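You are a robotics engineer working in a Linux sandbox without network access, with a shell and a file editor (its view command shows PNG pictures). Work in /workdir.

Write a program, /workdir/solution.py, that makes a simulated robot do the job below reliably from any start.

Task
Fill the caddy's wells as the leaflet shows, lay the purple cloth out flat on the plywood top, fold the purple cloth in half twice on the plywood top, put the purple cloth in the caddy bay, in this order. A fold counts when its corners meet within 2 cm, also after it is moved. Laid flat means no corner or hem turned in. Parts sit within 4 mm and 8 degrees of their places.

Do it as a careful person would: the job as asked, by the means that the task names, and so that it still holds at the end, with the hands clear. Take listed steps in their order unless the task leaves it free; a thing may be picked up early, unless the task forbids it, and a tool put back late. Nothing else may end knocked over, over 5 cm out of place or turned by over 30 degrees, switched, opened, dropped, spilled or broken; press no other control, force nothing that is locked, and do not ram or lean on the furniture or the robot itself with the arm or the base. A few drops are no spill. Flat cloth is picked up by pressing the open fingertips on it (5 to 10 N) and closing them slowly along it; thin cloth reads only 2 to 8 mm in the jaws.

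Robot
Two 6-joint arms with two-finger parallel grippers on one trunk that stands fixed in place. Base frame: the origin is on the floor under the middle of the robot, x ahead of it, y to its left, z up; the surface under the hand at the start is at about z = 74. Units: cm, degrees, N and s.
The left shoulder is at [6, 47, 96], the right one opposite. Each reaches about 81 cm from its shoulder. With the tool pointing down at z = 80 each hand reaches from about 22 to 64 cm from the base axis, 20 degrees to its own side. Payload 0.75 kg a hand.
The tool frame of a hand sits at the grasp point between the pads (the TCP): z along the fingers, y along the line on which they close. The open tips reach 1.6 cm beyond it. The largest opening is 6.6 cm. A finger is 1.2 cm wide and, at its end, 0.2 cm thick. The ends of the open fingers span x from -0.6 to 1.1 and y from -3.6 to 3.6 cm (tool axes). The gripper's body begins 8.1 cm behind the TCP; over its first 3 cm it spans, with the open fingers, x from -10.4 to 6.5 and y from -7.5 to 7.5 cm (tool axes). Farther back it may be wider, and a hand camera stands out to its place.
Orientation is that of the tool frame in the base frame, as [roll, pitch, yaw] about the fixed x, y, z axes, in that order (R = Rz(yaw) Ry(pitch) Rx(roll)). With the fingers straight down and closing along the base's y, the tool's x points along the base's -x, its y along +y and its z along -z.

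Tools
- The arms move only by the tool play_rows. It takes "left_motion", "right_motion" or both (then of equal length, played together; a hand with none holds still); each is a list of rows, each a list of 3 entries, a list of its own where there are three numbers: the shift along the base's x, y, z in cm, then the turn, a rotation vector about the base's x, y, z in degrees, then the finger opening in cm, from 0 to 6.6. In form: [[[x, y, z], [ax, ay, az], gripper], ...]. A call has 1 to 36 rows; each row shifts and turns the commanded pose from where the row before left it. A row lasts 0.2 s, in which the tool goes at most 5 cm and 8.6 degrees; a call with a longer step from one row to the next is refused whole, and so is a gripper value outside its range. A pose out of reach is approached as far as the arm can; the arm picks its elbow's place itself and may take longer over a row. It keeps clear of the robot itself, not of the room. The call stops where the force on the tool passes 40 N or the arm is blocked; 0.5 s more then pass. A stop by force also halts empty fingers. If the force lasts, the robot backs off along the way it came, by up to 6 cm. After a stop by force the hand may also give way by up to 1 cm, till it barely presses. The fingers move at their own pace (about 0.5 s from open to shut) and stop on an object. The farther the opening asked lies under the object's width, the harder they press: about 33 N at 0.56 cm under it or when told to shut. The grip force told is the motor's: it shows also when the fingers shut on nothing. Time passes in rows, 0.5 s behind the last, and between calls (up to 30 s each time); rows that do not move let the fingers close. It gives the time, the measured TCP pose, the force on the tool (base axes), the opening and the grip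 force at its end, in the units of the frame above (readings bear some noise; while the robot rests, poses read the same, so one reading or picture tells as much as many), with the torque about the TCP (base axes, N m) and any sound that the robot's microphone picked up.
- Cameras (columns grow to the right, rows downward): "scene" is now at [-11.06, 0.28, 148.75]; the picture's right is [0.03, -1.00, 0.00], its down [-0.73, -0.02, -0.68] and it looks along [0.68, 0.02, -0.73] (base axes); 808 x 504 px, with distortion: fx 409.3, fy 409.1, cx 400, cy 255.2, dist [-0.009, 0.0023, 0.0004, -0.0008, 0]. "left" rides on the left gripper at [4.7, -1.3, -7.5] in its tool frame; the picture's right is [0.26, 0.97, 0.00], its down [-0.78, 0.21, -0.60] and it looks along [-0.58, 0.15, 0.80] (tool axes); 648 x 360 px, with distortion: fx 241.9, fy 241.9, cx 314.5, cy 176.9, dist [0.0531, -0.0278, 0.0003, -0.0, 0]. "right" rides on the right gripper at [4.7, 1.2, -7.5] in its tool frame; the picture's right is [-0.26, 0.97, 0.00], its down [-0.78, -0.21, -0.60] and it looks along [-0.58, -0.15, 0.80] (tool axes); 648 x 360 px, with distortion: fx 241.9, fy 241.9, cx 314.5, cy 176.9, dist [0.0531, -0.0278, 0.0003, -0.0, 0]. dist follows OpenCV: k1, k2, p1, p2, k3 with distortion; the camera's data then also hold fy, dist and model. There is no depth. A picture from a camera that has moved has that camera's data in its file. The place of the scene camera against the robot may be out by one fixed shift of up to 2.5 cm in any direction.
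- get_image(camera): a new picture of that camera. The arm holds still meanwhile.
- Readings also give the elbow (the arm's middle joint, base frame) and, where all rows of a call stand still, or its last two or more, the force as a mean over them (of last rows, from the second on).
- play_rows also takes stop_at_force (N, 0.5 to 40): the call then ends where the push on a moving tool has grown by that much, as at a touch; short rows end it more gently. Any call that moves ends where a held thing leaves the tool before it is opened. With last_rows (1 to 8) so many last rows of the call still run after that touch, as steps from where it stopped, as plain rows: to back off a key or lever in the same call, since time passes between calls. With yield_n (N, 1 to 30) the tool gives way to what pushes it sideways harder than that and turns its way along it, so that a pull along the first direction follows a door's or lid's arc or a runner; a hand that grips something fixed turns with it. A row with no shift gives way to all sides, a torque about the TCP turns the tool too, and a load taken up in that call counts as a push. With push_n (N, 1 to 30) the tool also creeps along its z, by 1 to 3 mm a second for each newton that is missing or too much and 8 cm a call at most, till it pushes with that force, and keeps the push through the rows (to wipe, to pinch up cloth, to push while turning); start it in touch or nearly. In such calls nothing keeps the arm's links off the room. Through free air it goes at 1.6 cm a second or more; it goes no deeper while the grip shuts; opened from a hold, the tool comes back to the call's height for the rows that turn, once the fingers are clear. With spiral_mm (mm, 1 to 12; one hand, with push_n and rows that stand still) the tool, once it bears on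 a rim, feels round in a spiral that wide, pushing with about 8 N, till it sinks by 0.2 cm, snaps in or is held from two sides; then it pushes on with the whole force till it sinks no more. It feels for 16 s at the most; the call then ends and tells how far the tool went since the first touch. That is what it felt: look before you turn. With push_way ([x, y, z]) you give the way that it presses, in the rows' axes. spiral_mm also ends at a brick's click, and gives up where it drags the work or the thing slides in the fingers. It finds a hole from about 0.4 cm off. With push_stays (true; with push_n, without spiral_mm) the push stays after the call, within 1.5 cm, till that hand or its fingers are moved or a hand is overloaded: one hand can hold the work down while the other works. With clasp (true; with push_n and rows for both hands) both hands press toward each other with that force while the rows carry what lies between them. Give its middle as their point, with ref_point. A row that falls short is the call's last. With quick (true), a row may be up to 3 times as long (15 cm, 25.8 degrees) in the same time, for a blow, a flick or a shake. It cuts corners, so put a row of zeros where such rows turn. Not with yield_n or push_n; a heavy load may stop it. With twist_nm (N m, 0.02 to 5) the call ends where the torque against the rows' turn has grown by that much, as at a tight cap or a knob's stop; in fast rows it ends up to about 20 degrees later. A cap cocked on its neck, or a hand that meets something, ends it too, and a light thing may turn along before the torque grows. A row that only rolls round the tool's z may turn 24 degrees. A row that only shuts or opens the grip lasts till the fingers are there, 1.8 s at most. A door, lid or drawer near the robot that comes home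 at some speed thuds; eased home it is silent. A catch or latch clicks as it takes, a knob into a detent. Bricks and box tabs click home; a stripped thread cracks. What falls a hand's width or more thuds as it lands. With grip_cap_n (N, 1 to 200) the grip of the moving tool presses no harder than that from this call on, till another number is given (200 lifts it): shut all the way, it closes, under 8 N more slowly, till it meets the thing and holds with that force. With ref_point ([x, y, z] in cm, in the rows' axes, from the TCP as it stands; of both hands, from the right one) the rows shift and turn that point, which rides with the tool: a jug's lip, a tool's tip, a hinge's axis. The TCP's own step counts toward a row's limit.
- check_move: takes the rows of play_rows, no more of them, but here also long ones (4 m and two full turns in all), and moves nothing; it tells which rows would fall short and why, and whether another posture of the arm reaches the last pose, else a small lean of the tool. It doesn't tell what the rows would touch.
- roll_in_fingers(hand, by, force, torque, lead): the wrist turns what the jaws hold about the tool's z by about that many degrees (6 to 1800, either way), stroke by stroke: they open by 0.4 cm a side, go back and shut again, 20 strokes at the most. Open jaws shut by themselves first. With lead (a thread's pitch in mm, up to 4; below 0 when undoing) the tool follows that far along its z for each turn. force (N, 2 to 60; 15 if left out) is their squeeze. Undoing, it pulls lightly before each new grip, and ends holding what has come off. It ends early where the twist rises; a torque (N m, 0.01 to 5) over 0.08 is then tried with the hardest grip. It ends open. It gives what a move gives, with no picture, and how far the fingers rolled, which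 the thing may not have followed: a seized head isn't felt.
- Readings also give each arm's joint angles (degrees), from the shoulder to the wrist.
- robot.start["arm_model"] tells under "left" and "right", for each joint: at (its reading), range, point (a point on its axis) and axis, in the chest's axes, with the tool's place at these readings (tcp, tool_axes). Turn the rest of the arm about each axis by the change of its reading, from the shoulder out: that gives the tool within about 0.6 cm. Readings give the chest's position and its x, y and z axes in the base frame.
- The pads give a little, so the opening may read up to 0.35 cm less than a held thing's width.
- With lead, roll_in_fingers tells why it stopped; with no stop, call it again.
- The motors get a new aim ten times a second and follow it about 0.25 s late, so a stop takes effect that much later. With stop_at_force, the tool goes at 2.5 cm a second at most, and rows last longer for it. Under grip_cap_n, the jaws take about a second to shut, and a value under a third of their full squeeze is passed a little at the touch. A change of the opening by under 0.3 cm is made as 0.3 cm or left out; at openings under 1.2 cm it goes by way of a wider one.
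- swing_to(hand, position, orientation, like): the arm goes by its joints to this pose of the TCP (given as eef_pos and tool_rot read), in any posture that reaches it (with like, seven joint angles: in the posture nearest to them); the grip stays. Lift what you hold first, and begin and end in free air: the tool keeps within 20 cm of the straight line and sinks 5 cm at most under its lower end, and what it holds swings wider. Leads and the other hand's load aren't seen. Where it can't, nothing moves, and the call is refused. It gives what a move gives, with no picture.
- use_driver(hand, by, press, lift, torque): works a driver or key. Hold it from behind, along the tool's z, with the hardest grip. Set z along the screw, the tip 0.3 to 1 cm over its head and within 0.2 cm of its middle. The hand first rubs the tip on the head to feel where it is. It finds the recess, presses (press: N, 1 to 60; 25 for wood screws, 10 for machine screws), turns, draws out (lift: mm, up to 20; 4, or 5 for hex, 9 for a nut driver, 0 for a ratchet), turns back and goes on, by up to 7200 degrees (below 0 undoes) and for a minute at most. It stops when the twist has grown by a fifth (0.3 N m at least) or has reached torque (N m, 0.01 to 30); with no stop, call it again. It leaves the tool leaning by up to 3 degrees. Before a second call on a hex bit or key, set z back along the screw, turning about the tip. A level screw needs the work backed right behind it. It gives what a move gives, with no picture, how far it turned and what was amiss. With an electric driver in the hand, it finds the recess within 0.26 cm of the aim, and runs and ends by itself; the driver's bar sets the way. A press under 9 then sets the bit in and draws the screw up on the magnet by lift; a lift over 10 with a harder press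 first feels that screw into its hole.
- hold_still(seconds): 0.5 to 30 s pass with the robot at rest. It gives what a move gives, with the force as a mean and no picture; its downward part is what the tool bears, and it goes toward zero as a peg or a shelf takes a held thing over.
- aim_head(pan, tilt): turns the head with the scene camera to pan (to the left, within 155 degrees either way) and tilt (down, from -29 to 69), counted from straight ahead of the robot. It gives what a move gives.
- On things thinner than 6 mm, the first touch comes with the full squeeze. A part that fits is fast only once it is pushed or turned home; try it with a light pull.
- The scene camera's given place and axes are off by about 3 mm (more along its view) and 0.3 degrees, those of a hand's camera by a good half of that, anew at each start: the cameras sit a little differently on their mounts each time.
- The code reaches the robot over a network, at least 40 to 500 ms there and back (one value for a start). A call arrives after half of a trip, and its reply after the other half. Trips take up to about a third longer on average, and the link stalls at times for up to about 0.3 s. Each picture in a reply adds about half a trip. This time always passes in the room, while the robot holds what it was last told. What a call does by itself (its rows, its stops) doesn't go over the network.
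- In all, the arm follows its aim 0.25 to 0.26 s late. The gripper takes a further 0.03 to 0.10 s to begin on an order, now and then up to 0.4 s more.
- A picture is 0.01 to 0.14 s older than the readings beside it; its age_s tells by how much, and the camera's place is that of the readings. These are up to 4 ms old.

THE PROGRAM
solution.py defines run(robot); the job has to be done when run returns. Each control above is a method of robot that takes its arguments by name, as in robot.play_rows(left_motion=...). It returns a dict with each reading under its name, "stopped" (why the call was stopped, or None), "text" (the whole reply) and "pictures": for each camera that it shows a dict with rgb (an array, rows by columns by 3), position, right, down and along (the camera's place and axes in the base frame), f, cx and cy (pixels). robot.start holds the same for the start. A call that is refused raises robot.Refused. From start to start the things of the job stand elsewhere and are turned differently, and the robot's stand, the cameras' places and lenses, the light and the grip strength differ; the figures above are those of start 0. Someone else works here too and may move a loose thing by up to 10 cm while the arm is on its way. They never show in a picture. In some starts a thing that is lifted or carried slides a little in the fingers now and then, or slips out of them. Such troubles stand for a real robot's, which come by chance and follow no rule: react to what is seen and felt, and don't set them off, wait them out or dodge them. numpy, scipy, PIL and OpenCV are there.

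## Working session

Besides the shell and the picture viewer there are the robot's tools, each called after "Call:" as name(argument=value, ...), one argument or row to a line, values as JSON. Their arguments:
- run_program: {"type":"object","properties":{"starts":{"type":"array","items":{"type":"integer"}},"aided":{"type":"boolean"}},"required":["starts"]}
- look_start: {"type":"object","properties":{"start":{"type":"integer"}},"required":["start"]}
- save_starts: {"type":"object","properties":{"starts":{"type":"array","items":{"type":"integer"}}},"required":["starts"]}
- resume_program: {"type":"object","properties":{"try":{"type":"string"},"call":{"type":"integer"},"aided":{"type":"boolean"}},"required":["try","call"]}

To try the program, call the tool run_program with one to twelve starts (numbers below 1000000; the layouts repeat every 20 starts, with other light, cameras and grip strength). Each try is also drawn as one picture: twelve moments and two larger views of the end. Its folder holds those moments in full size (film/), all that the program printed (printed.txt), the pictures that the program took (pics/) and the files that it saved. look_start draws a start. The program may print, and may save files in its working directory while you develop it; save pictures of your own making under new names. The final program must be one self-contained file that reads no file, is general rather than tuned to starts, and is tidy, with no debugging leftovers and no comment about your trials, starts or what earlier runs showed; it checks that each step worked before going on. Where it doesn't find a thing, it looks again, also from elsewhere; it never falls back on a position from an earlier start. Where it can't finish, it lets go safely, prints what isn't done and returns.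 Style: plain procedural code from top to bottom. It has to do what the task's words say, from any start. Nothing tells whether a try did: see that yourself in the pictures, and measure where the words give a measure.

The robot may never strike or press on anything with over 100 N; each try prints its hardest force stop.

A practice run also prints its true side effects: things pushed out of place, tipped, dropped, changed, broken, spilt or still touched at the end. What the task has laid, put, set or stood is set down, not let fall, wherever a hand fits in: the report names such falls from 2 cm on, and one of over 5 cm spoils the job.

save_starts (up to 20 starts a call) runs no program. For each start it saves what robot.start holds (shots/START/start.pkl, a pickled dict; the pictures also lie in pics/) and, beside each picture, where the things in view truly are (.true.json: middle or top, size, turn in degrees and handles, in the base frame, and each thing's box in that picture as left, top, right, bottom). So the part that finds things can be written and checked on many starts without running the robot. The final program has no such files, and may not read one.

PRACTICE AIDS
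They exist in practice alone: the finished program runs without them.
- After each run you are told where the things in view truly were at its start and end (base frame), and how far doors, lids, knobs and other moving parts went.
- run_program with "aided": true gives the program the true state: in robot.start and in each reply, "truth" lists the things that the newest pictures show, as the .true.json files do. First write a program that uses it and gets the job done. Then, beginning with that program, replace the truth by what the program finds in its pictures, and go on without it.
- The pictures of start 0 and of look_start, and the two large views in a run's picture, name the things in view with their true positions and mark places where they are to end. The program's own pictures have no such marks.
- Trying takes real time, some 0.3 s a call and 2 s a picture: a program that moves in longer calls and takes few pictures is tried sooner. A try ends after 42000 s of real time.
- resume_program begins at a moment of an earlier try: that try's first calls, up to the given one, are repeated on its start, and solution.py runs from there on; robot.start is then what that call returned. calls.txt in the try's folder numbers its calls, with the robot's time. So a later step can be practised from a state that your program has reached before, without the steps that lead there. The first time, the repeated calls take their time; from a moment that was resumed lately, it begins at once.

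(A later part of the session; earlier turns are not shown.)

Call:
run_program(
  starts=[42,47,41,56,43,45,49,51,53,54,58,59],
  aided=true,
)

```text
start 42: the program ran to its end; ended at 649 s after 274 calls; force stops 0; side effects: none; picture: runs/031_start42/film.png
truly, at the start (base frame, cm): wax tin middle [60.1, -22.1, 76.4], turned 41.0 degrees; pocket lube can middle [63.3, -10.5, 79.6], turned -146.0 degrees; tyre sealant bottle middle [37.9, -22.1, 78.6], turned 34.0 degrees; chrome polish bottle middle [51.4, -28.2, 78.9], turned 168.0 degrees; visor spray bottle middle [44.4, -35.3, 79.0], turned 24.0 degrees; touch-up paint bottle middle [33.4, -30.0, 77.4], turned -111.0 degrees; spare bulb case middle [28.4, -26.4, 76.9], turned 8.0 degrees; purple cloth middle [45.5, 37.0, 76.0], its own corners [[40.5, 36.5, 74.1], [46.9, 29.7, 74.1], [47.5, 31.3, 77.4], [48.8, 49.8, 74.1]], 23% lying open; plywood top top [56.0, 10.0, 74.0], turned -90.0 degrees; caddy bay top [34.6, 0.0, 74.4], turned -90.0 degrees; care kit caddy middle [41.0, 0.0, 75.5], turned -90.0 degrees
truly, at the end (base frame, cm): wax tin middle [60.1, -22.1, 76.4], turned 41.0 degrees; pocket lube can middle [63.3, -10.5, 79.6], turned -146.0 degrees; tyre sealant bottle middle [37.9, -22.1, 78.6], turned 34.0 degrees; chrome polish bottle middle [51.4, -28.2, 78.9], turned 168.0 degrees; visor spray bottle middle [44.4, -35.3, 79.0], turned 24.0 degrees; touch-up paint bottle middle [33.4, -30.0, 77.4], turned -111.0 degrees; spare bulb case middle [28.4, -26.4, 76.9], turned 8.0 degrees; purple cloth middle [35.7, 27.3, 74.1], its own corners [[51.4, 13.3, 74.1], [49.1, 42.4, 74.9], [20.2, 41.2, 74.5], [22.0, 11.9, 74.7]], 100% lying open; plywood top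 top [56.0, 10.0, 74.0], turned -90.0 degrees; caddy bay top [34.6, 0.0, 74.4], turned -90.0 degrees
Not done: the cloth is not laid flat, folded and put in the bay

start 47: the program ran to its end; ended at 668 s after 310 calls; force stops 0; side effects: none; picture: runs/031_start47/film.png
truly, at the start (base frame, cm): wax tin middle [64.3, -21.4, 76.4], turned -116.0 degrees; pocket lube can middle [44.5, -26.2, 79.6], turned 109.0 degrees; tyre sealant bottle middle [23.4, -43.3, 78.6], turned 64.0 degrees; chrome polish bottle middle [44.2, -39.4, 78.9], turned -116.0 degrees; visor spray bottle middle [35.0, -20.8, 79.0], turned -67.0 degrees; touch-up paint bottle middle [36.5, -29.7, 77.4], turned 4.0 degrees; spare bulb case middle [23.0, -28.9, 76.9], turned -113.0 degrees; purple cloth middle [36.8, 22.0, 76.5], its own corners [[32.2, 20.3, 74.1], [37.4, 11.9, 74.1], [31.1, 18.4, 77.7], [40.7, 33.4, 74.1]], 20% lying open; plywood top top [51.0, 5.0, 74.0], turned -90.0 degrees; caddy bay top [29.6, -5.0, 74.4], turned -90.0 degrees; care kit caddy middle [36.0, -5.0, 75.5], turned -90.0 degrees; leaflet middle [68.5, 5.8, 87.3], turned -94.0 degrees
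truly, at the end (base frame, cm): wax tin middle [64.3, -21.4, 76.4], turned -116.0 degrees; pocket lube can middle [44.5, -26.2, 79.6], turned 109.0 degrees; tyre sealant bottle middle [23.4, -43.3, 78.6], turned 64.0 degrees; chrome polish bottle middle [44.2, -39.4, 78.9], turned -116.0 degrees; visor spray bottle middle [35.0, -20.8, 79.0], turned -67.0 degrees; touch-up paint bottle middle [36.5, -29.7, 77.4], turned 4.0 degrees; spare bulb case middle [23.0, -28.9, 76.9], turned -113.0 degrees; purple cloth middle [35.6, 53.8, 75.2], its own corners [[33.8, 50.8, 75.7], [34.2, 48.3, 74.1], [35.5, 54.8, 74.1], [34.0, 51.7, 75.9]], 23% lying open; plywood top top [51.0, 5.0, 74.0], turned -90.0 degrees; caddy bay top [29.6, -5.0, 74.4], turned -90.0 degrees
Not done: the cloth is not folded and put in the bay

start 41: the program ran to its end; ended at 677 s after 304 calls; force stops 0; side effects: none; picture: runs/031_start41/film.png
truly, at the start (base frame, cm): wax tin middle [49.7, -29.5, 76.4], turned -86.0 degrees; pocket lube can middle [69.6, -33.7, 79.6], turned -148.0 degrees; tyre sealant bottle middle [36.4, -26.4, 78.6], turned -109.0 degrees; chrome polish bottle middle [53.6, -41.4, 78.9], turned -84.0 degrees; visor spray bottle middle [41.5, -46.8, 79.0], turned -127.0 degrees; touch-up paint bottle middle [40.9, -34.1, 77.4], turned -115.0 degrees; spare bulb case middle [65.3, -26.2, 76.9], turned -170.0 degrees; purple cloth middle [45.6, 29.3, 76.3], its own corners [[40.9, 27.5, 74.1], [48.2, 20.4, 74.1], [40.1, 25.0, 78.2], [50.5, 41.7, 74.3]], 21% lying open; plywood top top [66.0, 0.0, 74.0], turned -90.0 degrees; caddy bay top [44.6, -10.0, 74.4], turned -90.0 degrees; care kit caddy middle [51.0, -10.0, 75.5], turned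 -90.0 degrees
truly, at the end (base frame, cm): wax tin middle [49.7, -29.5, 76.4], turned -86.0 degrees; pocket lube can middle [69.6, -33.7, 79.6], turned -148.0 degrees; tyre sealant bottle middle [36.4, -26.4, 78.6], turned -109.0 degrees; chrome polish bottle middle [53.6, -41.4, 78.9], turned -84.0 degrees; visor spray bottle middle [41.5, -46.8, 79.0], turned -127.0 degrees; touch-up paint bottle middle [40.9, -34.1, 77.4], turned -115.0 degrees; spare bulb case middle [65.3, -26.2, 76.9], turned -170.0 degrees; purple cloth middle [46.0, 18.8, 74.3], its own corners [[58.2, 3.5, 74.1], [33.0, 5.0, 74.1], [33.7, 34.4, 74.1], [58.3, 33.0, 74.3]], 86% lying open; plywood top top [66.0, 0.0, 74.0], turned -90.0 degrees; caddy bay top [44.6, -10.0, 74.4], turned -90.0 degrees
Not done: the cloth is not folded and put in the bay

start 56: the program ran to its end; ended at 534 s after 240 calls; force stops 2, the hardest at 40 N; side effects: none; picture: runs/031_start56/film.png
truly, at the start (base frame, cm): wax tin middle [28.7, -21.1, 76.4], turned 107.0 degrees; pocket lube can middle [51.3, -24.0, 79.6], turned -177.0 degrees; tyre sealant bottle middle [51.9, -35.5, 78.6], turned -85.0 degrees; chrome polish bottle middle [66.4, -29.6, 78.9], turned 19.0 degrees; visor spray bottle middle [39.4, -26.8, 79.0], turned 172.0 degrees; touch-up paint bottle middle [61.7, -23.7, 77.4], turned -70.0 degrees; spare bulb case middle [39.8, -35.7, 76.9], turned 91.0 degrees; purple cloth middle [48.1, 30.4, 75.6], its own corners [[44.8, 30.8, 74.1], [45.9, 19.6, 74.1], [41.3, 26.2, 74.6], [58.2, 41.1, 74.1]], 26% lying open; plywood top top [56.0, 5.0, 74.0], turned -90.0 degrees; caddy bay top [34.6, -5.0, 74.4], turned -90.0 degrees; care kit caddy middle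 [41.0, -5.0, 75.5], turned -90.0 degrees
truly, at the end (base frame, cm): wax tin middle [28.7, -21.1, 76.4], turned 107.0 degrees; pocket lube can middle [51.3, -24.0, 79.6], turned -177.0 degrees; tyre sealant bottle middle [51.9, -35.5, 78.6], turned -85.0 degrees; chrome polish bottle middle [66.4, -29.6, 78.9], turned 19.0 degrees; visor spray bottle middle [39.4, -26.8, 79.0], turned 172.0 degrees; touch-up paint bottle middle [61.7, -23.7, 77.4], turned -70.0 degrees; spare bulb case middle [39.8, -35.7, 76.9], turned 91.0 degrees; purple cloth middle [33.7, -4.8, 74.5], its own corners [[26.2, 1.7, 74.9], [28.4, 3.2, 74.1], [27.7, 3.0, 74.4], [27.2, 2.1, 74.8]], 27% lying open; plywood top top [56.0, 5.0, 74.0], turned -90.0 degrees
Done.

start 43: the program ran to its end; ended at 652 s after 283 calls; force stops 0; side effects: none; picture: runs/031_start43/film.png
truly, at the start (base frame, cm): wax tin middle [57.4, -27.3, 76.4], turned 2.0 degrees; pocket lube can middle [41.8, -40.7, 79.6], turned 141.0 degrees; tyre sealant bottle middle [28.7, -23.2, 78.6], turned -77.0 degrees; chrome polish bottle middle [49.5, -27.8, 78.9], turned -168.0 degrees; visor spray bottle middle [26.0, -30.8, 79.0], turned -125.0 degrees; touch-up paint bottle middle [44.4, -20.7, 77.4], turned -94.0 degrees; spare bulb case middle [27.0, -37.5, 76.9], turned 156.0 degrees; purple cloth middle [39.1, 26.7, 76.2], its own corners [[34.0, 25.8, 74.1], [38.4, 16.9, 74.1], [33.3, 25.3, 77.5], [47.1, 34.4, 74.1]], 20% lying open; plywood top top [51.0, 5.0, 74.0], turned -90.0 degrees; caddy bay top [29.6, -5.0, 74.4], turned -90.0 degrees; care kit caddy middle [36.0, -5.0, 75.5], turned -90.0 degrees; leaflet middle [70.7, 2.0, 87.3], turned -83.0 degrees
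truly, at the end (base frame, cm): wax tin middle [57.4, -27.3, 76.4], turned 2.0 degrees; pocket lube can middle [41.8, -40.7, 79.6], turned 141.0 degrees; tyre sealant bottle middle [28.7, -23.2, 78.6], turned -77.0 degrees; chrome polish bottle middle [49.5, -27.8, 78.9], turned -168.0 degrees; visor spray bottle middle [26.0, -30.8, 79.0], turned -125.0 degrees; touch-up paint bottle middle [44.4, -20.7, 77.4], turned -94.0 degrees; spare bulb case middle [27.0, -37.5, 76.9], turned 156.0 degrees; purple cloth middle [35.4, 26.0, 74.2], its own corners [[18.9, 38.4, 74.1], [47.5, 42.5, 74.8], [52.0, 13.4, 74.6], [22.9, 9.4, 74.1]], 100% lying open; plywood top top [51.0, 5.0, 74.0], turned -90.0 degrees; caddy bay top [29.6, -5.0, 74.4], turned -90.0 degrees
Not done: the cloth is not laid flat, folded and put in the bay

start 45: the program ran to its end; ended at 647 s after 295 calls; force stops 0; side effects: none; picture: runs/031_start45/film.png
truly, at the start (base frame, cm): wax tin middle [28.1, -33.2, 76.4], turned -1.0 degrees; pocket lube can middle [34.9, -23.2, 79.6], turned -101.0 degrees; tyre sealant bottle middle [59.3, -11.7, 78.6], turned -112.0 degrees; chrome polish bottle middle [25.5, -23.9, 78.9], turned 4.0 degrees; visor spray bottle middle [49.7, -35.4, 79.0], turned -97.0 degrees; touch-up paint bottle middle [43.9, -26.3, 77.4], turned -35.0 degrees; spare bulb case middle [29.7, -47.8, 76.9], turned -41.0 degrees; purple cloth middle [37.9, 32.3, 75.9], its own corners [[33.6, 32.7, 74.1], [38.7, 24.6, 74.1], [31.8, 29.0, 77.5], [44.4, 43.9, 74.1]], 21% lying open; plywood top top [51.0, 5.0, 74.0], turned -90.0 degrees; caddy bay top [29.6, -5.0, 74.4], turned -90.0 degrees; care kit caddy middle [36.0, -5.0, 75.5], turned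 -90.0 degrees; leaflet middle [74.4, -12.7, 87.3], turned -92.0 degrees
truly, at the end (base frame, cm): wax tin middle [28.1, -33.2, 76.4], turned -1.0 degrees; pocket lube can middle [34.9, -23.2, 79.6], turned -101.0 degrees; tyre sealant bottle middle [59.3, -11.7, 78.6], turned -112.0 degrees; chrome polish bottle middle [25.5, -23.9, 78.9], turned 4.0 degrees; visor spray bottle middle [49.7, -35.4, 79.0], turned -97.0 degrees; touch-up paint bottle middle [43.9, -26.3, 77.4], turned -35.0 degrees; spare bulb case middle [29.7, -47.8, 76.9], turned -41.0 degrees; purple cloth middle [40.7, 44.7, 74.7], its own corners [[48.9, 38.3, 74.2], [46.4, 37.1, 74.9], [47.7, 38.3, 75.6], [47.1, 37.7, 74.2]], 25% lying open; plywood top top [51.0, 5.0, 74.0], turned -90.0 degrees; caddy bay top [29.6, -5.0, 74.4], turned -90.0 degrees
Not done: the cloth is not folded and put in the bay

start 49: the program ran to its end; ended at 714 s after 331 calls; force stops 0; side effects: none; picture: runs/031_start49/film.png
truly, at the start (base frame, cm): wax tin middle [53.9, -26.1, 76.4], turned -19.0 degrees; pocket lube can middle [64.7, -21.3, 79.6], turned 82.0 degrees; tyre sealant bottle middle [43.3, -37.4, 78.6], turned -103.0 degrees; chrome polish bottle middle [33.3, -38.2, 78.9], turned 72.0 degrees; visor spray bottle middle [58.5, -33.6, 79.0], turned -166.0 degrees; touch-up paint bottle middle [44.7, -22.2, 77.4], turned 95.0 degrees; spare bulb case middle [33.8, -28.1, 76.9], turned -171.0 degrees; purple cloth middle [46.6, 23.2, 75.9], its own corners [[42.4, 23.7, 74.1], [46.7, 16.7, 74.1], [42.5, 20.7, 74.8], [56.2, 34.4, 75.0]], 21% lying open; plywood top top [61.0, 5.0, 74.0], turned -90.0 degrees; caddy bay top [39.6, -5.0, 74.4], turned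 -90.0 degrees; care kit caddy middle [46.0, -5.0, 75.5], turned -90.0 degrees
truly, at the end (base frame, cm): wax tin middle [53.9, -26.1, 76.4], turned -19.0 degrees; pocket lube can middle [64.7, -21.3, 79.6], turned 82.0 degrees; tyre sealant bottle middle [43.3, -37.4, 78.6], turned -103.0 degrees; chrome polish bottle middle [33.3, -38.2, 78.9], turned 72.0 degrees; visor spray bottle middle [58.5, -33.6, 79.0], turned -166.0 degrees; touch-up paint bottle middle [44.7, -22.2, 77.4], turned 95.0 degrees; spare bulb case middle [33.8, -28.1, 76.9], turned -171.0 degrees; purple cloth middle [39.5, -5.1, 74.9], its own corners [[32.8, 2.5, 75.1], [35.4, 0.8, 74.9], [31.9, 0.8, 75.6], [34.4, 3.5, 74.5]], 27% lying open; plywood top top [61.0, 5.0, 74.0], turned -90.0 degrees; caddy bay top [39.6, -5.0, 74.4], turned -90.0 degrees
Done.

start 51: the program ran to its end; ended at 654 s after 292 calls; force stops 0; side effects: none; picture: runs/031_start51/film.png
truly, at the start (base frame, cm): wax tin middle [44.6, -42.6, 76.4], turned 159.0 degrees; pocket lube can middle [58.5, -22.7, 79.6], turned 136.0 degrees; tyre sealant bottle middle [36.4, -25.2, 78.6], turned -156.0 degrees; chrome polish bottle middle [62.5, -32.9, 78.9], turned -101.0 degrees; visor spray bottle middle [46.1, -26.4, 79.0], turned 90.0 degrees; touch-up paint bottle middle [49.5, -20.0, 77.4], turned 116.0 degrees; spare bulb case middle [50.8, -32.9, 76.9], turned 134.0 degrees; purple cloth middle [46.6, 36.1, 76.4], its own corners [[42.0, 35.8, 74.1], [47.1, 29.5, 74.1], [40.1, 33.8, 74.1], [45.8, 48.7, 74.1]], 20% lying open; plywood top top [61.0, 5.0, 74.0], turned -90.0 degrees; caddy bay top [39.6, -5.0, 74.4], turned -90.0 degrees; care kit caddy middle [46.0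, -5.0, 75.5], turned -90.0 degrees
truly, at the end (base frame, cm): wax tin middle [44.6, -42.6, 76.4], turned 159.0 degrees; pocket lube can middle [58.5, -22.7, 79.6], turned 136.0 degrees; tyre sealant bottle middle [36.4, -25.2, 78.6], turned -156.0 degrees; chrome polish bottle middle [62.5, -32.9, 78.9], turned -101.0 degrees; visor spray bottle middle [46.1, -26.4, 79.0], turned 90.0 degrees; touch-up paint bottle middle [49.5, -20.0, 77.4], turned 116.0 degrees; spare bulb case middle [50.8, -32.9, 76.9], turned 134.0 degrees; purple cloth middle [30.2, 57.7, 74.2], its own corners [[25.3, 46.1, 74.3], [23.9, 52.3, 73.6], [40.0, 51.3, 74.1], [41.7, 56.3, 74.1]], 30% lying open; plywood top top [61.0, 5.0, 74.0], turned -90.0 degrees; caddy bay top [39.6, -5.0, 74.4], turned -90.0 degrees
Not done: the cloth is not folded and put in the bay

start 53: the program ran to its end; ended at 462 s after 213 calls; force stops 0; side effects: none; picture: runs/031_start53/film.png
truly, at the start (base frame, cm): wax tin middle [55.2, -46.1, 76.4], turned 157.0 degrees; pocket lube can middle [58.0, -32.4, 79.6], turned -39.0 degrees; tyre sealant bottle middle [46.1, -50.7, 78.6], turned -141.0 degrees; chrome polish bottle middle [45.6, -37.2, 78.9], turned 173.0 degrees; visor spray bottle middle [37.9, -30.5, 79.0], turned 116.0 degrees; touch-up paint bottle middle [40.0, -50.5, 77.4], turned -121.0 degrees; spare bulb case middle [34.8, -41.4, 76.9], turned -62.0 degrees; purple cloth middle [53.1, 22.3, 76.1], its own corners [[47.9, 19.9, 74.1], [54.4, 11.6, 74.1], [47.4, 22.5, 77.8], [58.9, 34.5, 74.2]], 22% lying open; plywood top top [61.0, -5.0, 74.0], turned -90.0 degrees; caddy bay top [39.6, -15.0, 74.4], turned -90.0 degrees; care kit caddy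 middle [46.0, -15.0, 75.5], turned -90.0 degrees
truly, at the end (base frame, cm): wax tin middle [55.2, -46.1, 76.4], turned 157.0 degrees; pocket lube can middle [58.0, -32.4, 79.6], turned -39.0 degrees; tyre sealant bottle middle [46.1, -50.7, 78.6], turned -141.0 degrees; chrome polish bottle middle [45.6, -37.2, 78.9], turned 173.0 degrees; visor spray bottle middle [37.9, -30.5, 79.0], turned 116.0 degrees; touch-up paint bottle middle [40.0, -50.5, 77.4], turned -121.0 degrees; spare bulb case middle [34.8, -41.4, 76.9], turned -62.0 degrees; purple cloth middle [39.4, -15.0, 74.8], its own corners [[32.4, -7.5, 74.7], [33.9, -7.2, 74.8], [32.6, -7.9, 75.0], [32.7, -7.5, 74.5]], 26% lying open; plywood top top [61.0, -5.0, 74.0], turned -90.0 degrees; caddy bay top [39.6, -15.0, 74.4], turned -90.0 degrees
Done.

start 54: the program ran to its end; ended at 654 s after 284 calls; force stops 0; side effects: none; picture: runs/031_start54/film.png
truly, at the start (base frame, cm): wax tin middle [38.1, -29.2, 76.4], turned -86.0 degrees; pocket lube can middle [67.7, -15.8, 79.6], turned -152.0 degrees; tyre sealant bottle middle [35.8, -20.9, 78.6], turned -5.0 degrees; chrome polish bottle middle [47.1, -25.3, 78.9], turned -21.0 degrees; visor spray bottle middle [43.5, -41.8, 79.0], turned 27.0 degrees; touch-up paint bottle middle [53.7, -27.8, 77.4], turned 153.0 degrees; spare bulb case middle [62.6, -31.8, 76.9], turned 59.0 degrees; purple cloth middle [48.6, 28.3, 75.6], its own corners [[44.6, 28.3, 74.1], [47.7, 19.1, 74.1], [42.1, 28.6, 74.1], [57.6, 41.9, 74.4]], 26% lying open; plywood top top [61.0, 5.0, 74.0], turned -90.0 degrees; caddy bay top [39.6, -5.0, 74.4], turned -90.0 degrees; care kit caddy middle [46.0, -5.0, 75.5], turned -90.0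 degrees
truly, at the end (base frame, cm): wax tin middle [38.1, -29.2, 76.4], turned -86.0 degrees; pocket lube can middle [67.7, -15.8, 79.6], turned -152.0 degrees; tyre sealant bottle middle [35.8, -20.9, 78.6], turned -5.0 degrees; chrome polish bottle middle [47.1, -25.3, 78.9], turned -21.0 degrees; visor spray bottle middle [43.5, -41.8, 79.0], turned 27.0 degrees; touch-up paint bottle middle [53.7, -27.8, 77.4], turned 153.0 degrees; spare bulb case middle [62.6, -31.8, 76.9], turned 59.0 degrees; purple cloth middle [45.1, 31.2, 74.2], its own corners [[65.0, 25.8, 74.1], [49.7, 48.8, 75.9], [25.3, 36.4, 74.5], [39.8, 11.1, 74.1]], 100% lying open; plywood top top [61.0, 5.0, 74.0], turned -90.0 degrees; caddy bay top [39.6, -5.0, 74.4], turned -90.0 degrees
Not done: the cloth is not laid flat, folded and put in the bay

start 58: the program ran to its end; ended at 414 s after 208 calls; force stops 0; side effects: none; picture: runs/031_start58/film.png
truly, at the start (base frame, cm): wax tin middle [36.2, -29.8, 76.4], turned 157.0 degrees; pocket lube can middle [59.9, -31.0, 79.6], turned 56.0 degrees; tyre sealant bottle middle [30.2, -38.7, 78.6], turned -171.0 degrees; chrome polish bottle middle [46.1, -25.4, 78.9], turned 155.0 degrees; visor spray bottle middle [40.3, -46.6, 79.0], turned 10.0 degrees; touch-up paint bottle middle [51.7, -42.7, 77.4], turned -109.0 degrees; spare bulb case middle [26.8, -28.5, 76.9], turned -141.0 degrees; purple cloth middle [43.3, 26.2, 76.3], its own corners [[39.0, 26.8, 74.1], [43.6, 17.8, 74.1], [36.3, 22.4, 78.3], [51.3, 37.2, 74.1]], 22% lying open; plywood top top [56.0, 0.0, 74.0], turned -90.0 degrees; caddy bay top [34.6, -10.0, 74.4], turned -90.0 degrees; care kit caddy middle [41.0, -10.0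, 75.5], turned -90.0 degrees
truly, at the end (base frame, cm): wax tin middle [36.2, -29.8, 76.4], turned 157.0 degrees; pocket lube can middle [59.9, -31.0, 79.6], turned 56.0 degrees; tyre sealant bottle middle [30.2, -38.7, 78.6], turned -171.0 degrees; chrome polish bottle middle [46.1, -25.4, 78.9], turned 155.0 degrees; visor spray bottle middle [40.3, -46.6, 79.0], turned 10.0 degrees; touch-up paint bottle middle [51.7, -42.7, 77.4], turned -109.0 degrees; spare bulb case middle [26.8, -28.5, 76.9], turned -141.0 degrees; purple cloth middle [34.3, -10.1, 74.9], its own corners [[28.5, -2.3, 75.1], [27.0, -4.4, 75.5], [29.0, -1.5, 74.5], [27.3, -2.7, 74.5]], 27% lying open; plywood top top [56.0, 0.0, 74.0], turned -90.0 degrees; caddy bay top [34.6, -10.0, 74.4], turned -90.0 degrees
Done.

start 59: the program ran to its end; ended at 681 s after 315 calls; force stops 0; side effects: none; picture: runs/031_start59/film.png
truly, at the start (base frame, cm): wax tin middle [40.8, -35.6, 76.4], turned 159.0 degrees; pocket lube can middle [64.7, -28.5, 79.6], turned -28.0 degrees; tyre sealant bottle middle [56.4, -22.0, 78.6], turned 84.0 degrees; chrome polish bottle middle [51.8, -33.2, 78.9], turned 70.0 degrees; visor spray bottle middle [39.7, -26.7, 79.0], turned 175.0 degrees; touch-up paint bottle middle [66.3, -18.8, 77.4], turned -43.0 degrees; spare bulb case middle [61.7, -40.8, 76.9], turned 147.0 degrees; purple cloth middle [51.8, 28.6, 76.2], its own corners [[47.2, 27.0, 74.1], [53.7, 18.8, 74.1], [46.0, 26.1, 78.3], [56.6, 40.1, 74.1]], 19% lying open; plywood top top [61.0, 5.0, 74.0], turned -90.0 degrees; caddy bay top [39.6, -5.0, 74.4], turned -90.0 degrees; care kit caddy middle [46.0, -5.0, 75.5], turned -90.0 degrees
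truly, at the end (base frame, cm): wax tin middle [40.8, -35.6, 76.4], turned 159.0 degrees; pocket lube can middle [64.7, -28.5, 79.6], turned -28.0 degrees; tyre sealant bottle middle [56.4, -22.0, 78.6], turned 84.0 degrees; chrome polish bottle middle [51.8, -33.2, 78.9], turned 70.0 degrees; visor spray bottle middle [39.7, -26.7, 79.0], turned 175.0 degrees; touch-up paint bottle middle [66.3, -18.8, 77.4], turned -43.0 degrees; spare bulb case middle [61.7, -40.8, 76.9], turned 147.0 degrees; purple cloth middle [40.4, 44.9, 74.6], its own corners [[47.2, 37.2, 75.1], [44.4, 37.2, 75.8], [47.5, 38.3, 74.1], [47.6, 37.8, 74.3]], 26% lying open; plywood top top [61.0, 5.0, 74.0], turned -90.0 degrees; caddy bay top [39.6, -5.0, 74.4], turned -90.0 degrees
Not done: the cloth is not folded and put in the bay
```

```bash
cd /workdir; for s in 42 47 41 56 43 45 49 51 53 54 58 59; do echo == $s; grep -h "LAYOUT\|GAPS \(flat\|fold1\|fold2\|tidied\|bay\)\|measures\|FLAT \|END" runs/031_start$s/log.txt | sed 's/\[\[.*//' | cut -c1-150; done
```

```text
== 42
[0 0 0] LAYOUT 2 {'skip': True, 'comb': 4, 'bias2': 0.35, 'tidy': True}
[271 642 3025] FLAT None
[274 649 3040] END the cloth is not laid flat, folded and put in the bay
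== 47
[0 0 0] LAYOUT 7 {'skip': True, 'comb': 0, 'bias2': 0.35, 'tidy': True}
[83 186 993] FLAT (array([32.89156195, 24.35553605]), np.float64(3.0))
[83 186 993] GAPS flat [29.2, 29.2, 29.3, 29.3, 41.9, 40.9] 
[123 268 1466] GAPS fold1 [25.4, 24.8, 28.4, 29.2, 38.7, 37.6] 
[123 268 1466] measures None
[169 358 1794] FLAT (array([33.64170082, 23.94604622]), np.float64(-2.0))
[169 358 1794] GAPS flat [28.9, 29.5, 29.4, 29.2, 41.7, 41.0] 
[188 402 1978] GAPS fold1 [1.3, 1.2, 29.5, 29.4, 29.8, 29.1] 
[190 405 1988] measures [15.24, 30.14]
[222 464 2336] GAPS fold2 [1.3, 1.1, 0.8, 0.4, 1.0, 1.5] 
[234 476 2454] GAPS tidied [1.3, 1.2, 0.8, 0.5, 1.0, 1.6] 
[234 476 2454] measures [7.62, 5.35]
[308 665 4463] FLAT None
[310 668 4471] END the cloth is not folded and put in the bay
== 41
[0 0 0] LAYOUT 1 {'skip': True, 'comb': 0, 'bias2': 0.35, 'tidy': True}
[68 150 737] FLAT (array([48.15634181, 18.71558763]), np.float64(-3.0))
[68 150 737] GAPS flat [29.3, 29.4, 29.3, 29.2, 41.2, 41.7] 
[107 231 1228] GAPS fold1 [27.8, 24.9, 29.3, 28.9, 38.9, 39.6] 
[107 231 1228] measures None
[135 298 1432] FLAT (array([47.72548071, 19.72903992]), np.float64(3.0))
[135 298 1432] GAPS flat [29.3, 28.6, 29.4, 29.7, 40.9, 41.9] 
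[159 352 1693] GAPS fold1 [28.4, 22.8, 29.6, 29.5, 38.9, 39.1] 
[159 352 1693] measures None
[175 390 1815] FLAT (array([47.40257572, 19.68913631]), np.float64(3.0))
[175 390 1815] GAPS flat [29.4, 28.4, 29.4, 29.6, 41.0, 41.6] 
[216 471 2285] GAPS fold1 [24.1, 23.7, 29.4, 28.7, 38.3, 37.0] 
[216 471 2285] measures None
[232 510 2486] FLAT (array([45.97610776, 19.09835264]), np.float64(1.0))
[232 510 2486] GAPS flat [29.4, 28.3, 29.4, 29.6, 41.2, 41.4] 
[257 564 2837] GAPS fold1 [24.2, 24.4, 29.5, 29.4, 38.7, 37.7] 
[257 564 2837] measures None
[279 618 3077] FLAT (array([47.34675307, 18.85974656]), np.float64(0.0))
[279 618 3077] GAPS flat [29.1, 28.7, 29.5, 29.1, 41.2, 41.1] 
[302 673 3493] GAPS fold1 [25.2, 24.6, 29.5, 29.4, 39.4, 37.7] 
[302 673 3493] measures None
[304 677 3502] END the cloth is not folded and put in the bay
== 56
[0 0 0] LAYOUT 16 {'skip': True, 'comb': 4, 'bias2': 0.35, 'tidy': True}
[136 342 2044] FLAT (array([38.35943206, 24.28222147]), np.float64(3.0))
[136 342 2044] GAPS flat [29.2, 28.4, 28.2, 28.7, 40.5, 40.5] 
[155 386 2249] GAPS fold1 [29.7, 29.2, 1.3, 1.0, 29.0, 29.8] 
[157 390 2261] measures [15.1, 30.37]
[181 433 2600] GAPS fold2 [2.9, 1.2, 1.5, 0.9, 2.1, 1.7] 
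[193 445 2693] GAPS tidied [2.5, 0.6, 1.2, 1.0, 1.5, 1.4] 
[193 445 2693] measures [15.61, 15.07]
[238 528 3468] GAPS bay [2.8, 1.1, 1.1, 0.8, 2.0, 1.8] 
[240 534 3485] END None
== 43
[0 0 0] LAYOUT 3 {'skip': True, 'comb': 4, 'bias2': 0.35, 'tidy': True}
[280 646 3599] FLAT None
[283 652 3618] END the cloth is not laid flat, folded and put in the bay
== 45
[0 0 0] LAYOUT 5 {'skip': True, 'comb': 0, 'bias2': 0.35, 'tidy': True}
[226 519 2607] FLAT (array([34.30809614, 27.33204779]), np.float64(1.0))
[226 519 2607] GAPS flat [29.3, 29.2, 29.1, 29.4, 41.7, 41.1] 
[247 573 3025] GAPS fold1 [29.4, 29.2, 1.7, 1.5, 28.7, 29.8] 
[249 576 3035] measures [15.07, 30.08]
[279 630 3407] GAPS fold2 [2.8, 1.7, 1.8, 1.9, 2.0, 1.2] 
[291 642 3508] GAPS tidied [2.9, 1.6, 1.9, 1.9, 1.8, 1.2] 
[291 642 3508] measures [5.4, 6.69]
[293 643 3515] FLAT None
[295 647 3524] END the cloth is not folded and put in the bay
== 49
[0 0 0] LAYOUT 9 {'skip': True, 'comb': 4, 'bias2': 0.35, 'tidy': True}
[78 171 783] FLAT (array([39.36722147, 24.46789838]), np.float64(1.0))
[78 171 783] GAPS flat [29.3, 29.1, 29.6, 29.2, 41.8, 41.1] 
[98 221 1113] GAPS fold1 [2.5, 2.0, 29.7, 29.7, 31.4, 28.0] 
[100 224 1121] measures [15.1, 31.03]
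[131 299 1463] FLAT (array([40.48252593, 23.73797637]), np.float64(0.0))
[131 299 1463] GAPS flat [29.2, 29.4, 29.2, 29.6, 41.6, 41.4] 
[152 351 1720] GAPS fold1 [2.1, 2.9, 29.5, 29.8, 31.1, 28.0] 
[154 355 1728] measures [15.54, 30.91]
[227 527 2493] FLAT (array([39.65679674, 23.33389073]), np.float64(0.0))
[227 527 2493] GAPS flat [29.2, 29.6, 29.6, 29.5, 41.7, 41.7] 
[245 570 2780] GAPS fold1 [29.6, 29.3, 2.0, 2.0, 28.1, 30.7] 
[247 574 2789] measures [15.13, 30.57]
[271 615 3066] GAPS fold2 [3.1, 3.2, 2.1, 3.6, 1.3, 2.2] 
[283 627 3183] GAPS tidied [3.2, 3.0, 2.1, 3.5, 0.9, 2.5] 
[283 627 3183] measures [15.58, 15.28]
[329 708 3871] GAPS bay [3.1, 3.8, 2.0, 3.6, 2.0, 2.9] 
[331 714 3884] END None
== 51
[0 0 0] LAYOUT 11 {'skip': True, 'comb': 0, 'bias2': 0.35, 'tidy': True}
[138 309 1449] FLAT (array([40.50807997, 24.01960004]), np.float64(2.0))
[138 309 1449] GAPS flat [29.1, 29.4, 29.4, 29.6, 41.7, 41.4] 
[158 359 1706] GAPS fold1 [0.4, 0.9, 29.5, 29.5, 29.2, 29.8] 
[160 363 1715] measures [14.73, 30.11]
[191 418 1963] GAPS fold2 [1.1, 0.9, 1.9, 0.8, 1.2, 1.0] 
[203 430 2021] GAPS tidied [1.2, 1.0, 1.9, 0.9, 1.1, 1.0] 
[203 430 2021] measures [15.16, 10.9]
[289 650 4061] FLAT None
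[292 654 4074] END the cloth is not folded and put in the bay
== 53
[0 0 0] LAYOUT 13 {'skip': True, 'comb': 4, 'bias2': 0.35, 'tidy': True}
[109 261 1207] FLAT (array([41.41022569, 13.3884243 ]), np.float64(5.0))
[109 261 1207] GAPS flat [29.7, 29.4, 29.7, 29.5, 42.1, 41.5] 
[128 311 1487] GAPS fold1 [29.7, 29.8, 0.6, 1.1, 29.7, 29.8] 
[130 315 1496] measures [15.27, 30.07]
[154 358 1737] GAPS fold2 [2.1, 1.0, 0.6, 1.2, 1.2, 1.7] 
[166 371 1816] GAPS tidied [2.1, 1.0, 0.5, 1.3, 1.0, 1.9] 
[166 371 1816] measures [15.38, 15.56]
[211 456 2464] GAPS bay [1.5, 0.6, 0.4, 1.5, 0.5, 1.3] 
[213 462 2483] END None
== 54
[0 0 0] LAYOUT 14 {'skip': True, 'comb': 0, 'bias2': 0.35, 'tidy': True}
[281 649 3242] FLAT None
[284 654 3254] END the cloth is not laid flat, folded and put in the bay
== 58
[0 0 0] LAYOUT 18 {'skip': True, 'comb': 4, 'bias2': 0.35, 'tidy': True}
[89 197 1040] FLAT (array([39.91175355, 17.94139601]), np.float64(1.0))
[89 197 1040] GAPS flat [29.1, 29.3, 29.3, 29.5, 42.1, 40.8] 
[123 270 1467] GAPS fold1 [1.8, 1.8, 29.5, 29.5, 30.6, 28.3] 
[125 274 1475] measures [14.62, 30.46]
[149 315 1680] GAPS fold2 [2.2, 2.0, 1.7, 2.8, 0.8, 1.4] 
[161 326 1752] GAPS tidied [2.1, 2.0, 1.7, 2.7, 0.7, 1.3] 
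[161 326 1752] measures [14.93, 15.4]
[206 408 2235] GAPS bay [2.6, 2.1, 1.4, 3.7, 1.1, 2.0] 
[208 414 2255] END None
== 59
[0 0 0] LAYOUT 19 {'skip': True, 'comb': 0, 'bias2': 0.35, 'tidy': True}
[131 300 1475] FLAT (array([40.20615851, 24.82476716]), np.float64(2.0))
[131 300 1475] GAPS flat [29.2, 29.5, 29.6, 29.2, 42.0, 41.1] 
[153 350 1709] GAPS fold1 [2.5, 2.2, 29.6, 29.4, 31.5, 27.4] 
[155 353 1717] measures [14.52, 31.43]
[230 523 2548] FLAT (array([39.91966328, 23.80283417]), np.float64(-5.0))
[230 523 2548] GAPS flat [28.7, 28.6, 29.4, 28.4, 40.8, 40.6] 
[267 606 3163] GAPS fold1 [3.4, 0.7, 29.5, 29.4, 28.8, 30.1] 
[269 609 3173] measures [13.67, 30.01]
[299 664 3549] GAPS fold2 [3.3, 0.6, 0.7, 3.9, 1.3, 3.7] 
[311 676 3630] GAPS tidied [2.9, 0.5, 1.1, 3.7, 1.5, 3.6] 
[311 676 3630] measures [7.16, 4.83]
[313 678 3637] FLAT None
[315 681 3643] END the cloth is not folded and put in the bay
```

```bash
cd /workdir && cat rv.py; for s in 47 45 51 59 53; do echo == $s; grep -h -A12 "GAPS fold2" runs/031_start$s/log.txt | cut -c1-230; done
```

```text
# rv.py cols scale RUNDIR:rec[@x0,y0,x1,y1] ... : raw pictures of given records
from dev0 import *
cols,sc=int(sys.argv[1]),float(sys.argv[2]);out=[];C={}
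for a in sys.argv[3:]:
    a,*crop=a.split('@');d,ii=a.split(':')
    R=C.setdefault(d,None) or recs('runs/'+d,False);C[d]=R
    for i in ii.split(','):
        for c,p in R[int(i)]['reply']['pictures'].items():
            im=getrgb(p)['rgb']
            if crop: x0,y0,x1,y1=map(int,crop[0].split(','));im=im[y0:y1,x0:x1]
            im=cv2.resize(im,None,fx=sc,fy=sc,interpolation=cv2.INTER_CUBIC);im=np.clip(im*(170/max(np.percentile(im.mean(2),90),1)),0,255).astype(np.uint8)
            cv2.putText(im,'%s/%s %s'%(d[9:],i,c),(3,12),0,.45,(255,255,0),1);out.append(im)
grid(out,cols)
== 47
[222 464 2336] GAPS fold2 [1.3, 1.1, 0.8, 0.4, 1.0, 1.5] [[41.8, 41.4, 74.5], [43.0, 41.9, 74.4], [42.6, 41.9, 74.3], [41.5, 42.1, 74.3]] top 76.5
[222 464 2336] comb [43.73, 41.45] 130.38 1.36
[225 467 2347] FLAPS comb 0 left tip [40.2, 45.3, 81.3] hold 0.0 A[-4.0, 1.3, 0.4] B[-4.4, 0.0, 0.3] C[-4.1, 0.3, 0.2] D[-3.2, 1.0, 0.2] top 76.5
[229 472 2420] FLAPS comb 1 left tip [42.7, 43.0, 74.9] hold 6.56 A[-5.9, 1.2, 0.4] B[-6.4, 0.0, 1.5] C[-6.0, 0.2, 0.0] D[-5.2, 1.0, 0.1] top 76.6
[232 474 2445] FLAPS comb 2 left tip [42.2, 42.7, 82.5] hold 6.6 A[-6.1, 0.7, 0.3] B[-6.6, -0.5, 0.3] C[-6.2, -0.3, 0.1] D[-5.3, 0.5, 0.2] top 76.5
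[234 476 2454] box (array([42.61094667, 43.50625945]), np.float64(-3.5932773779631413), array([7.62021443, 5.34886361])) 0.77
[234 476 2454] GAPS tidied [1.3, 1.2, 0.8, 0.5, 1.0, 1.6] [[45.6, 37.6, 74.4], [46.8, 38.0, 74.4], [46.4, 38.1, 74.2], [45.2, 38.3, 74.3]] top 76.5
[234 476 2454] measures [7.62, 5.35]
[236 478 2462] track caddy [0.0, 0.02, 0.0] -0.35 98 0.73
[238 481 2472] SEE 0.27 21.31 0 open 0.26 top 76.5 [[45.6, 37.6, 74.4], [46.8, 38.0, 74.4], [46.4, 38.1, 74.2], [45.2, 38.3, 74.3]] sides [0.8, 1.3, 0.5, 1.2]
[240 484 2482] closer 2.72 [-0.71, 0.03]
[242 489 2548] gathered [([45.62, 51.07, 74.76], 0.57, [-1.3, -0.8, 9.3])]
[242 489 2548] lay [1.0, 0.0] [47.0, 55.5] [52, 10, 45, 10, 3]
== 45
[279 630 3407] GAPS fold2 [2.8, 1.7, 1.8, 1.9, 2.0, 1.2] [[43.5, 43.0, 74.4], [41.0, 41.9, 75.0], [42.1, 43.2, 75.8], [41.8, 42.5, 74.3]] top 76.9
[279 630 3407] comb [43.76, 42.07] 133.66 1.25
[282 632 3414] FLAPS comb 0 left tip [40.0, 45.6, 81.4] hold 0.0 A[-4.2, -0.7, 0.3] B[-3.3, 1.8, 0.9] C[-3.1, 0.1, 1.7] D[-3.4, 0.8, 0.2] top 76.9
[286 637 3481] FLAPS comb 1 left tip [42.9, 43.4, 74.6] hold 6.52 A[-7.0, -0.9, 0.2] B[-6.2, 1.9, 0.8] C[-6.2, 0.0, 1.1] D[-6.3, 0.9, 0.0] top 77.0
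[289 639 3501] FLAPS comb 2 left tip [42.6, 43.0, 82.1] hold 6.6 A[-7.1, -1.2, 0.1] B[-6.2, 1.5, 0.8] C[-6.2, -0.3, 1.5] D[-6.2, 0.6, 0.1] top 76.9
[291 642 3508] box (array([43.22854083, 45.01238401]), np.float64(-0.03146468987799733), array([5.4018902 , 6.69128351])) 0.76
[291 642 3508] GAPS tidied [2.9, 1.6, 1.9, 1.9, 1.8, 1.2] [[48.4, 38.7, 74.2], [45.9, 37.5, 74.9], [47.2, 38.7, 75.6], [46.6, 38.1, 74.2]] top 76.9
[291 642 3508] measures [5.4, 6.69]
[293 643 3514] track caddy [-0.0, 0.01, 0.0] -0.39 105 0.75
[293 643 3515] FLAT None
[295 647 3524] END the cloth is not folded and put in the bay
[295 647 3524] GAPS end [2.9, 1.6, 1.9, 1.9, 1.8, 1.2] [[48.4, 38.7, 74.2], [45.9, 37.5, 74.9], [47.2, 38.7, 75.6], [46.6, 38.1, 74.2]] top 76.9
== 51
[191 418 1963] GAPS fold2 [1.1, 0.9, 1.9, 0.8, 1.2, 1.0] [[42.6, 41.4, 74.7], [41.8, 40.6, 74.9], [42.2, 40.4, 74.2], [41.3, 40.2, 74.1]] top 76.9
[191 418 1963] comb [42.94, 40.55] 132.04 1.37
[194 421 1971] FLAPS comb 0 left tip [39.1, 44.3, 81.5] hold 0.0 A[-4.5, -0.7, 0.6] B[-4.6, 0.4, 0.8] C[-5.0, 0.3, 0.1] D[-4.5, 1.1, 0.0] top 76.9
[198 426 2005] FLAPS comb 1 left tip [41.7, 42.3, 74.6] hold 6.5 A[-7.6, -0.4, 1.2] B[-7.5, 0.7, 1.2] C[-8.0, 0.4, 0.3] D[-7.6, 1.2, 0.0] top 76.8
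[201 427 2016] FLAPS comb 2 left tip [41.5, 42.1, 82.2] hold 6.56 A[-7.7, -0.8, 0.8] B[-7.7, 0.4, 0.9] C[-8.0, 0.1, 0.1] D[-7.6, 0.9, 0.0] top 76.8
[203 430 2021] box (array([40.46910536, 46.17010775]), np.float64(-1.5630472074268031), array([15.15568297, 10.90410505])) 0.73
[203 430 2021] GAPS tidied [1.2, 1.0, 1.9, 0.9, 1.1, 1.0] [[47.2, 36.9, 74.9], [46.3, 36.1, 75.0], [46.8, 36.1, 74.2], [45.9, 35.8, 74.1]] top 76.8
[203 430 2021] measures [15.16, 10.9]
[205 432 2026] track caddy [-0.01, 0.01, 0.0] 0.05 124 0.95
[207 434 2032] SEE 0.24 20.4 0 open 0.25 top 76.8 [[47.2, 36.9, 74.9], [46.3, 36.1, 75.0], [46.8, 36.1, 74.2], [45.9, 35.8, 74.1]] sides [1.9, 1.2, 0.9, 1.0]
[209 437 2038] closer 3.35 [-1.19, 0.03]
[211 447 2098] gathered [([45.69, 49.26, 74.56], 0.83, [1.8, 0.5, 10.3])]
[211 447 2098] lay [1.0, 0.0] [48.0, 54.0] [48, 16, 50, 9, 2]
== 59
[299 664 3549] GAPS fold2 [3.3, 0.6, 0.7, 3.9, 1.3, 3.7] [[42.0, 41.3, 74.8], [38.9, 41.4, 75.9], [42.2, 42.4, 74.1], [42.2, 41.8, 74.3]] top 77.6
[299 664 3549] comb [42.2, 40.85] 133.72 1.36
[302 666 3559] FLAPS comb 0 left tip [38.7, 44.6, 81.4] hold 0.0 A[-4.7, -0.1, 0.7] B[-2.5, 2.1, 1.8] C[-4.0, -1.0, 0.0] D[-4.4, -0.6, 0.2] top 77.6
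[306 671 3606] FLAPS comb 1 left tip [41.3, 42.6, 74.5] hold 6.44 A[-7.3, 0.1, 0.7] B[-5.2, 2.1, 1.5] C[-6.7, -0.9, 0.0] D[-7.1, -0.5, 0.1] top 77.4
[309 673 3623] FLAPS comb 2 left tip [41.2, 42.0, 82.1] hold 6.55 A[-7.0, -0.3, 1.0] B[-5.1, 1.7, 1.7] C[-6.5, -1.3, 0.0] D[-6.9, -1.0, 0.2] top 77.3
[311 676 3630] box (array([40.94985475, 42.99705732]), np.float64(-0.12784386009711501), array([7.15531699, 4.830789  ])) 0.75
[311 676 3630] GAPS tidied [2.9, 0.5, 1.1, 3.7, 1.5, 3.6] [[46.3, 37.2, 75.1], [43.5, 37.2, 75.8], [46.6, 38.3, 74.1], [46.7, 37.8, 74.3]] top 77.3
[311 676 3630] measures [7.16, 4.83]
[313 678 3635] track caddy [-0.03, 0.01, 0.0] -0.07 110 0.85
[313 678 3637] FLAT None
[315 681 3643] END the cloth is not folded and put in the bay
[315 681 3643] GAPS end [2.9, 0.5, 1.1, 3.7, 1.5, 3.6] [[46.3, 37.2, 75.1], [43.5, 37.2, 75.8], [46.6, 38.3, 74.1], [46.7, 37.8, 74.3]] top 77.3
== 53
[154 358 1737] GAPS fold2 [2.1, 1.0, 0.6, 1.2, 1.2, 1.7] [[42.8, 32.3, 74.6], [41.1, 31.1, 74.3], [42.2, 31.3, 74.6], [42.4, 32.2, 74.1]] top 76.2
[154 358 1737] comb [43.28, 31.21] 133.42 1.86
[157 361 1745] FLAPS comb 0 left tip [39.6, 34.9, 81.2] hold 0.0 A[-4.1, -0.5, 0.5] B[-3.8, 1.5, 0.2] C[-4.4, 0.6, 0.5] D[-3.9, -0.2, 0.0] top 76.2
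[161 366 1795] FLAPS comb 1 left tip [42.2, 32.8, 74.8] hold 6.61 A[-0.5, -0.5, 0.5] B[-0.3, 1.5, 0.6] C[-0.8, 0.5, 0.9] D[-0.4, -0.2, 0.1] top 76.2
[164 368 1810] FLAPS comb 2 left tip [42.1, 32.6, 82.5] hold 6.61 A[-0.5, -0.6, 0.4] B[-0.2, 1.5, 0.3] C[-0.8, 0.3, 0.5] D[-0.3, -0.4, 0.0] top 76.2
[166 371 1816] box (array([35.745002  , 39.47288251]), np.float64(-0.4095844629453853), array([15.37666616, 15.55996539])) 1.0
[166 371 1816] GAPS tidied [2.1, 1.0, 0.5, 1.3, 1.0, 1.9] [[42.9, 32.7, 74.5], [41.2, 31.4, 74.4], [42.4, 31.8, 74.6], [42.6, 32.6, 74.1]] top 76.2
[166 371 1816] measures [15.38, 15.56]
[166 371 1816] easiest 6.9 (6.899660656888115, 0, 0)
[170 384 1911] shoved [-0.85, 0.9, 0.0] [-0.2, -0.33] [-0.53, -2.2, -0.51]
[173 388 1929] box (array([35.39800516, 44.74377641]), np.float64(9.472720166651811), array([15.3406805 , 15.36958304])) 0.9
[173 388 1929] GAPS turned [2.0, 0.9, 0.5, 1.4, 0.8, 1.7] [[39.9, 53.0, 74.5], [41.3, 51.6, 74.4], [40.7, 52.8, 74.6], [40.0, 52.7, 74.1]] top 76.2
[177 399 2020] shoved [-0.43, 0.53, 0.0] [-0.49, -0.01] [-0.03, -1.83, -0.59]
```

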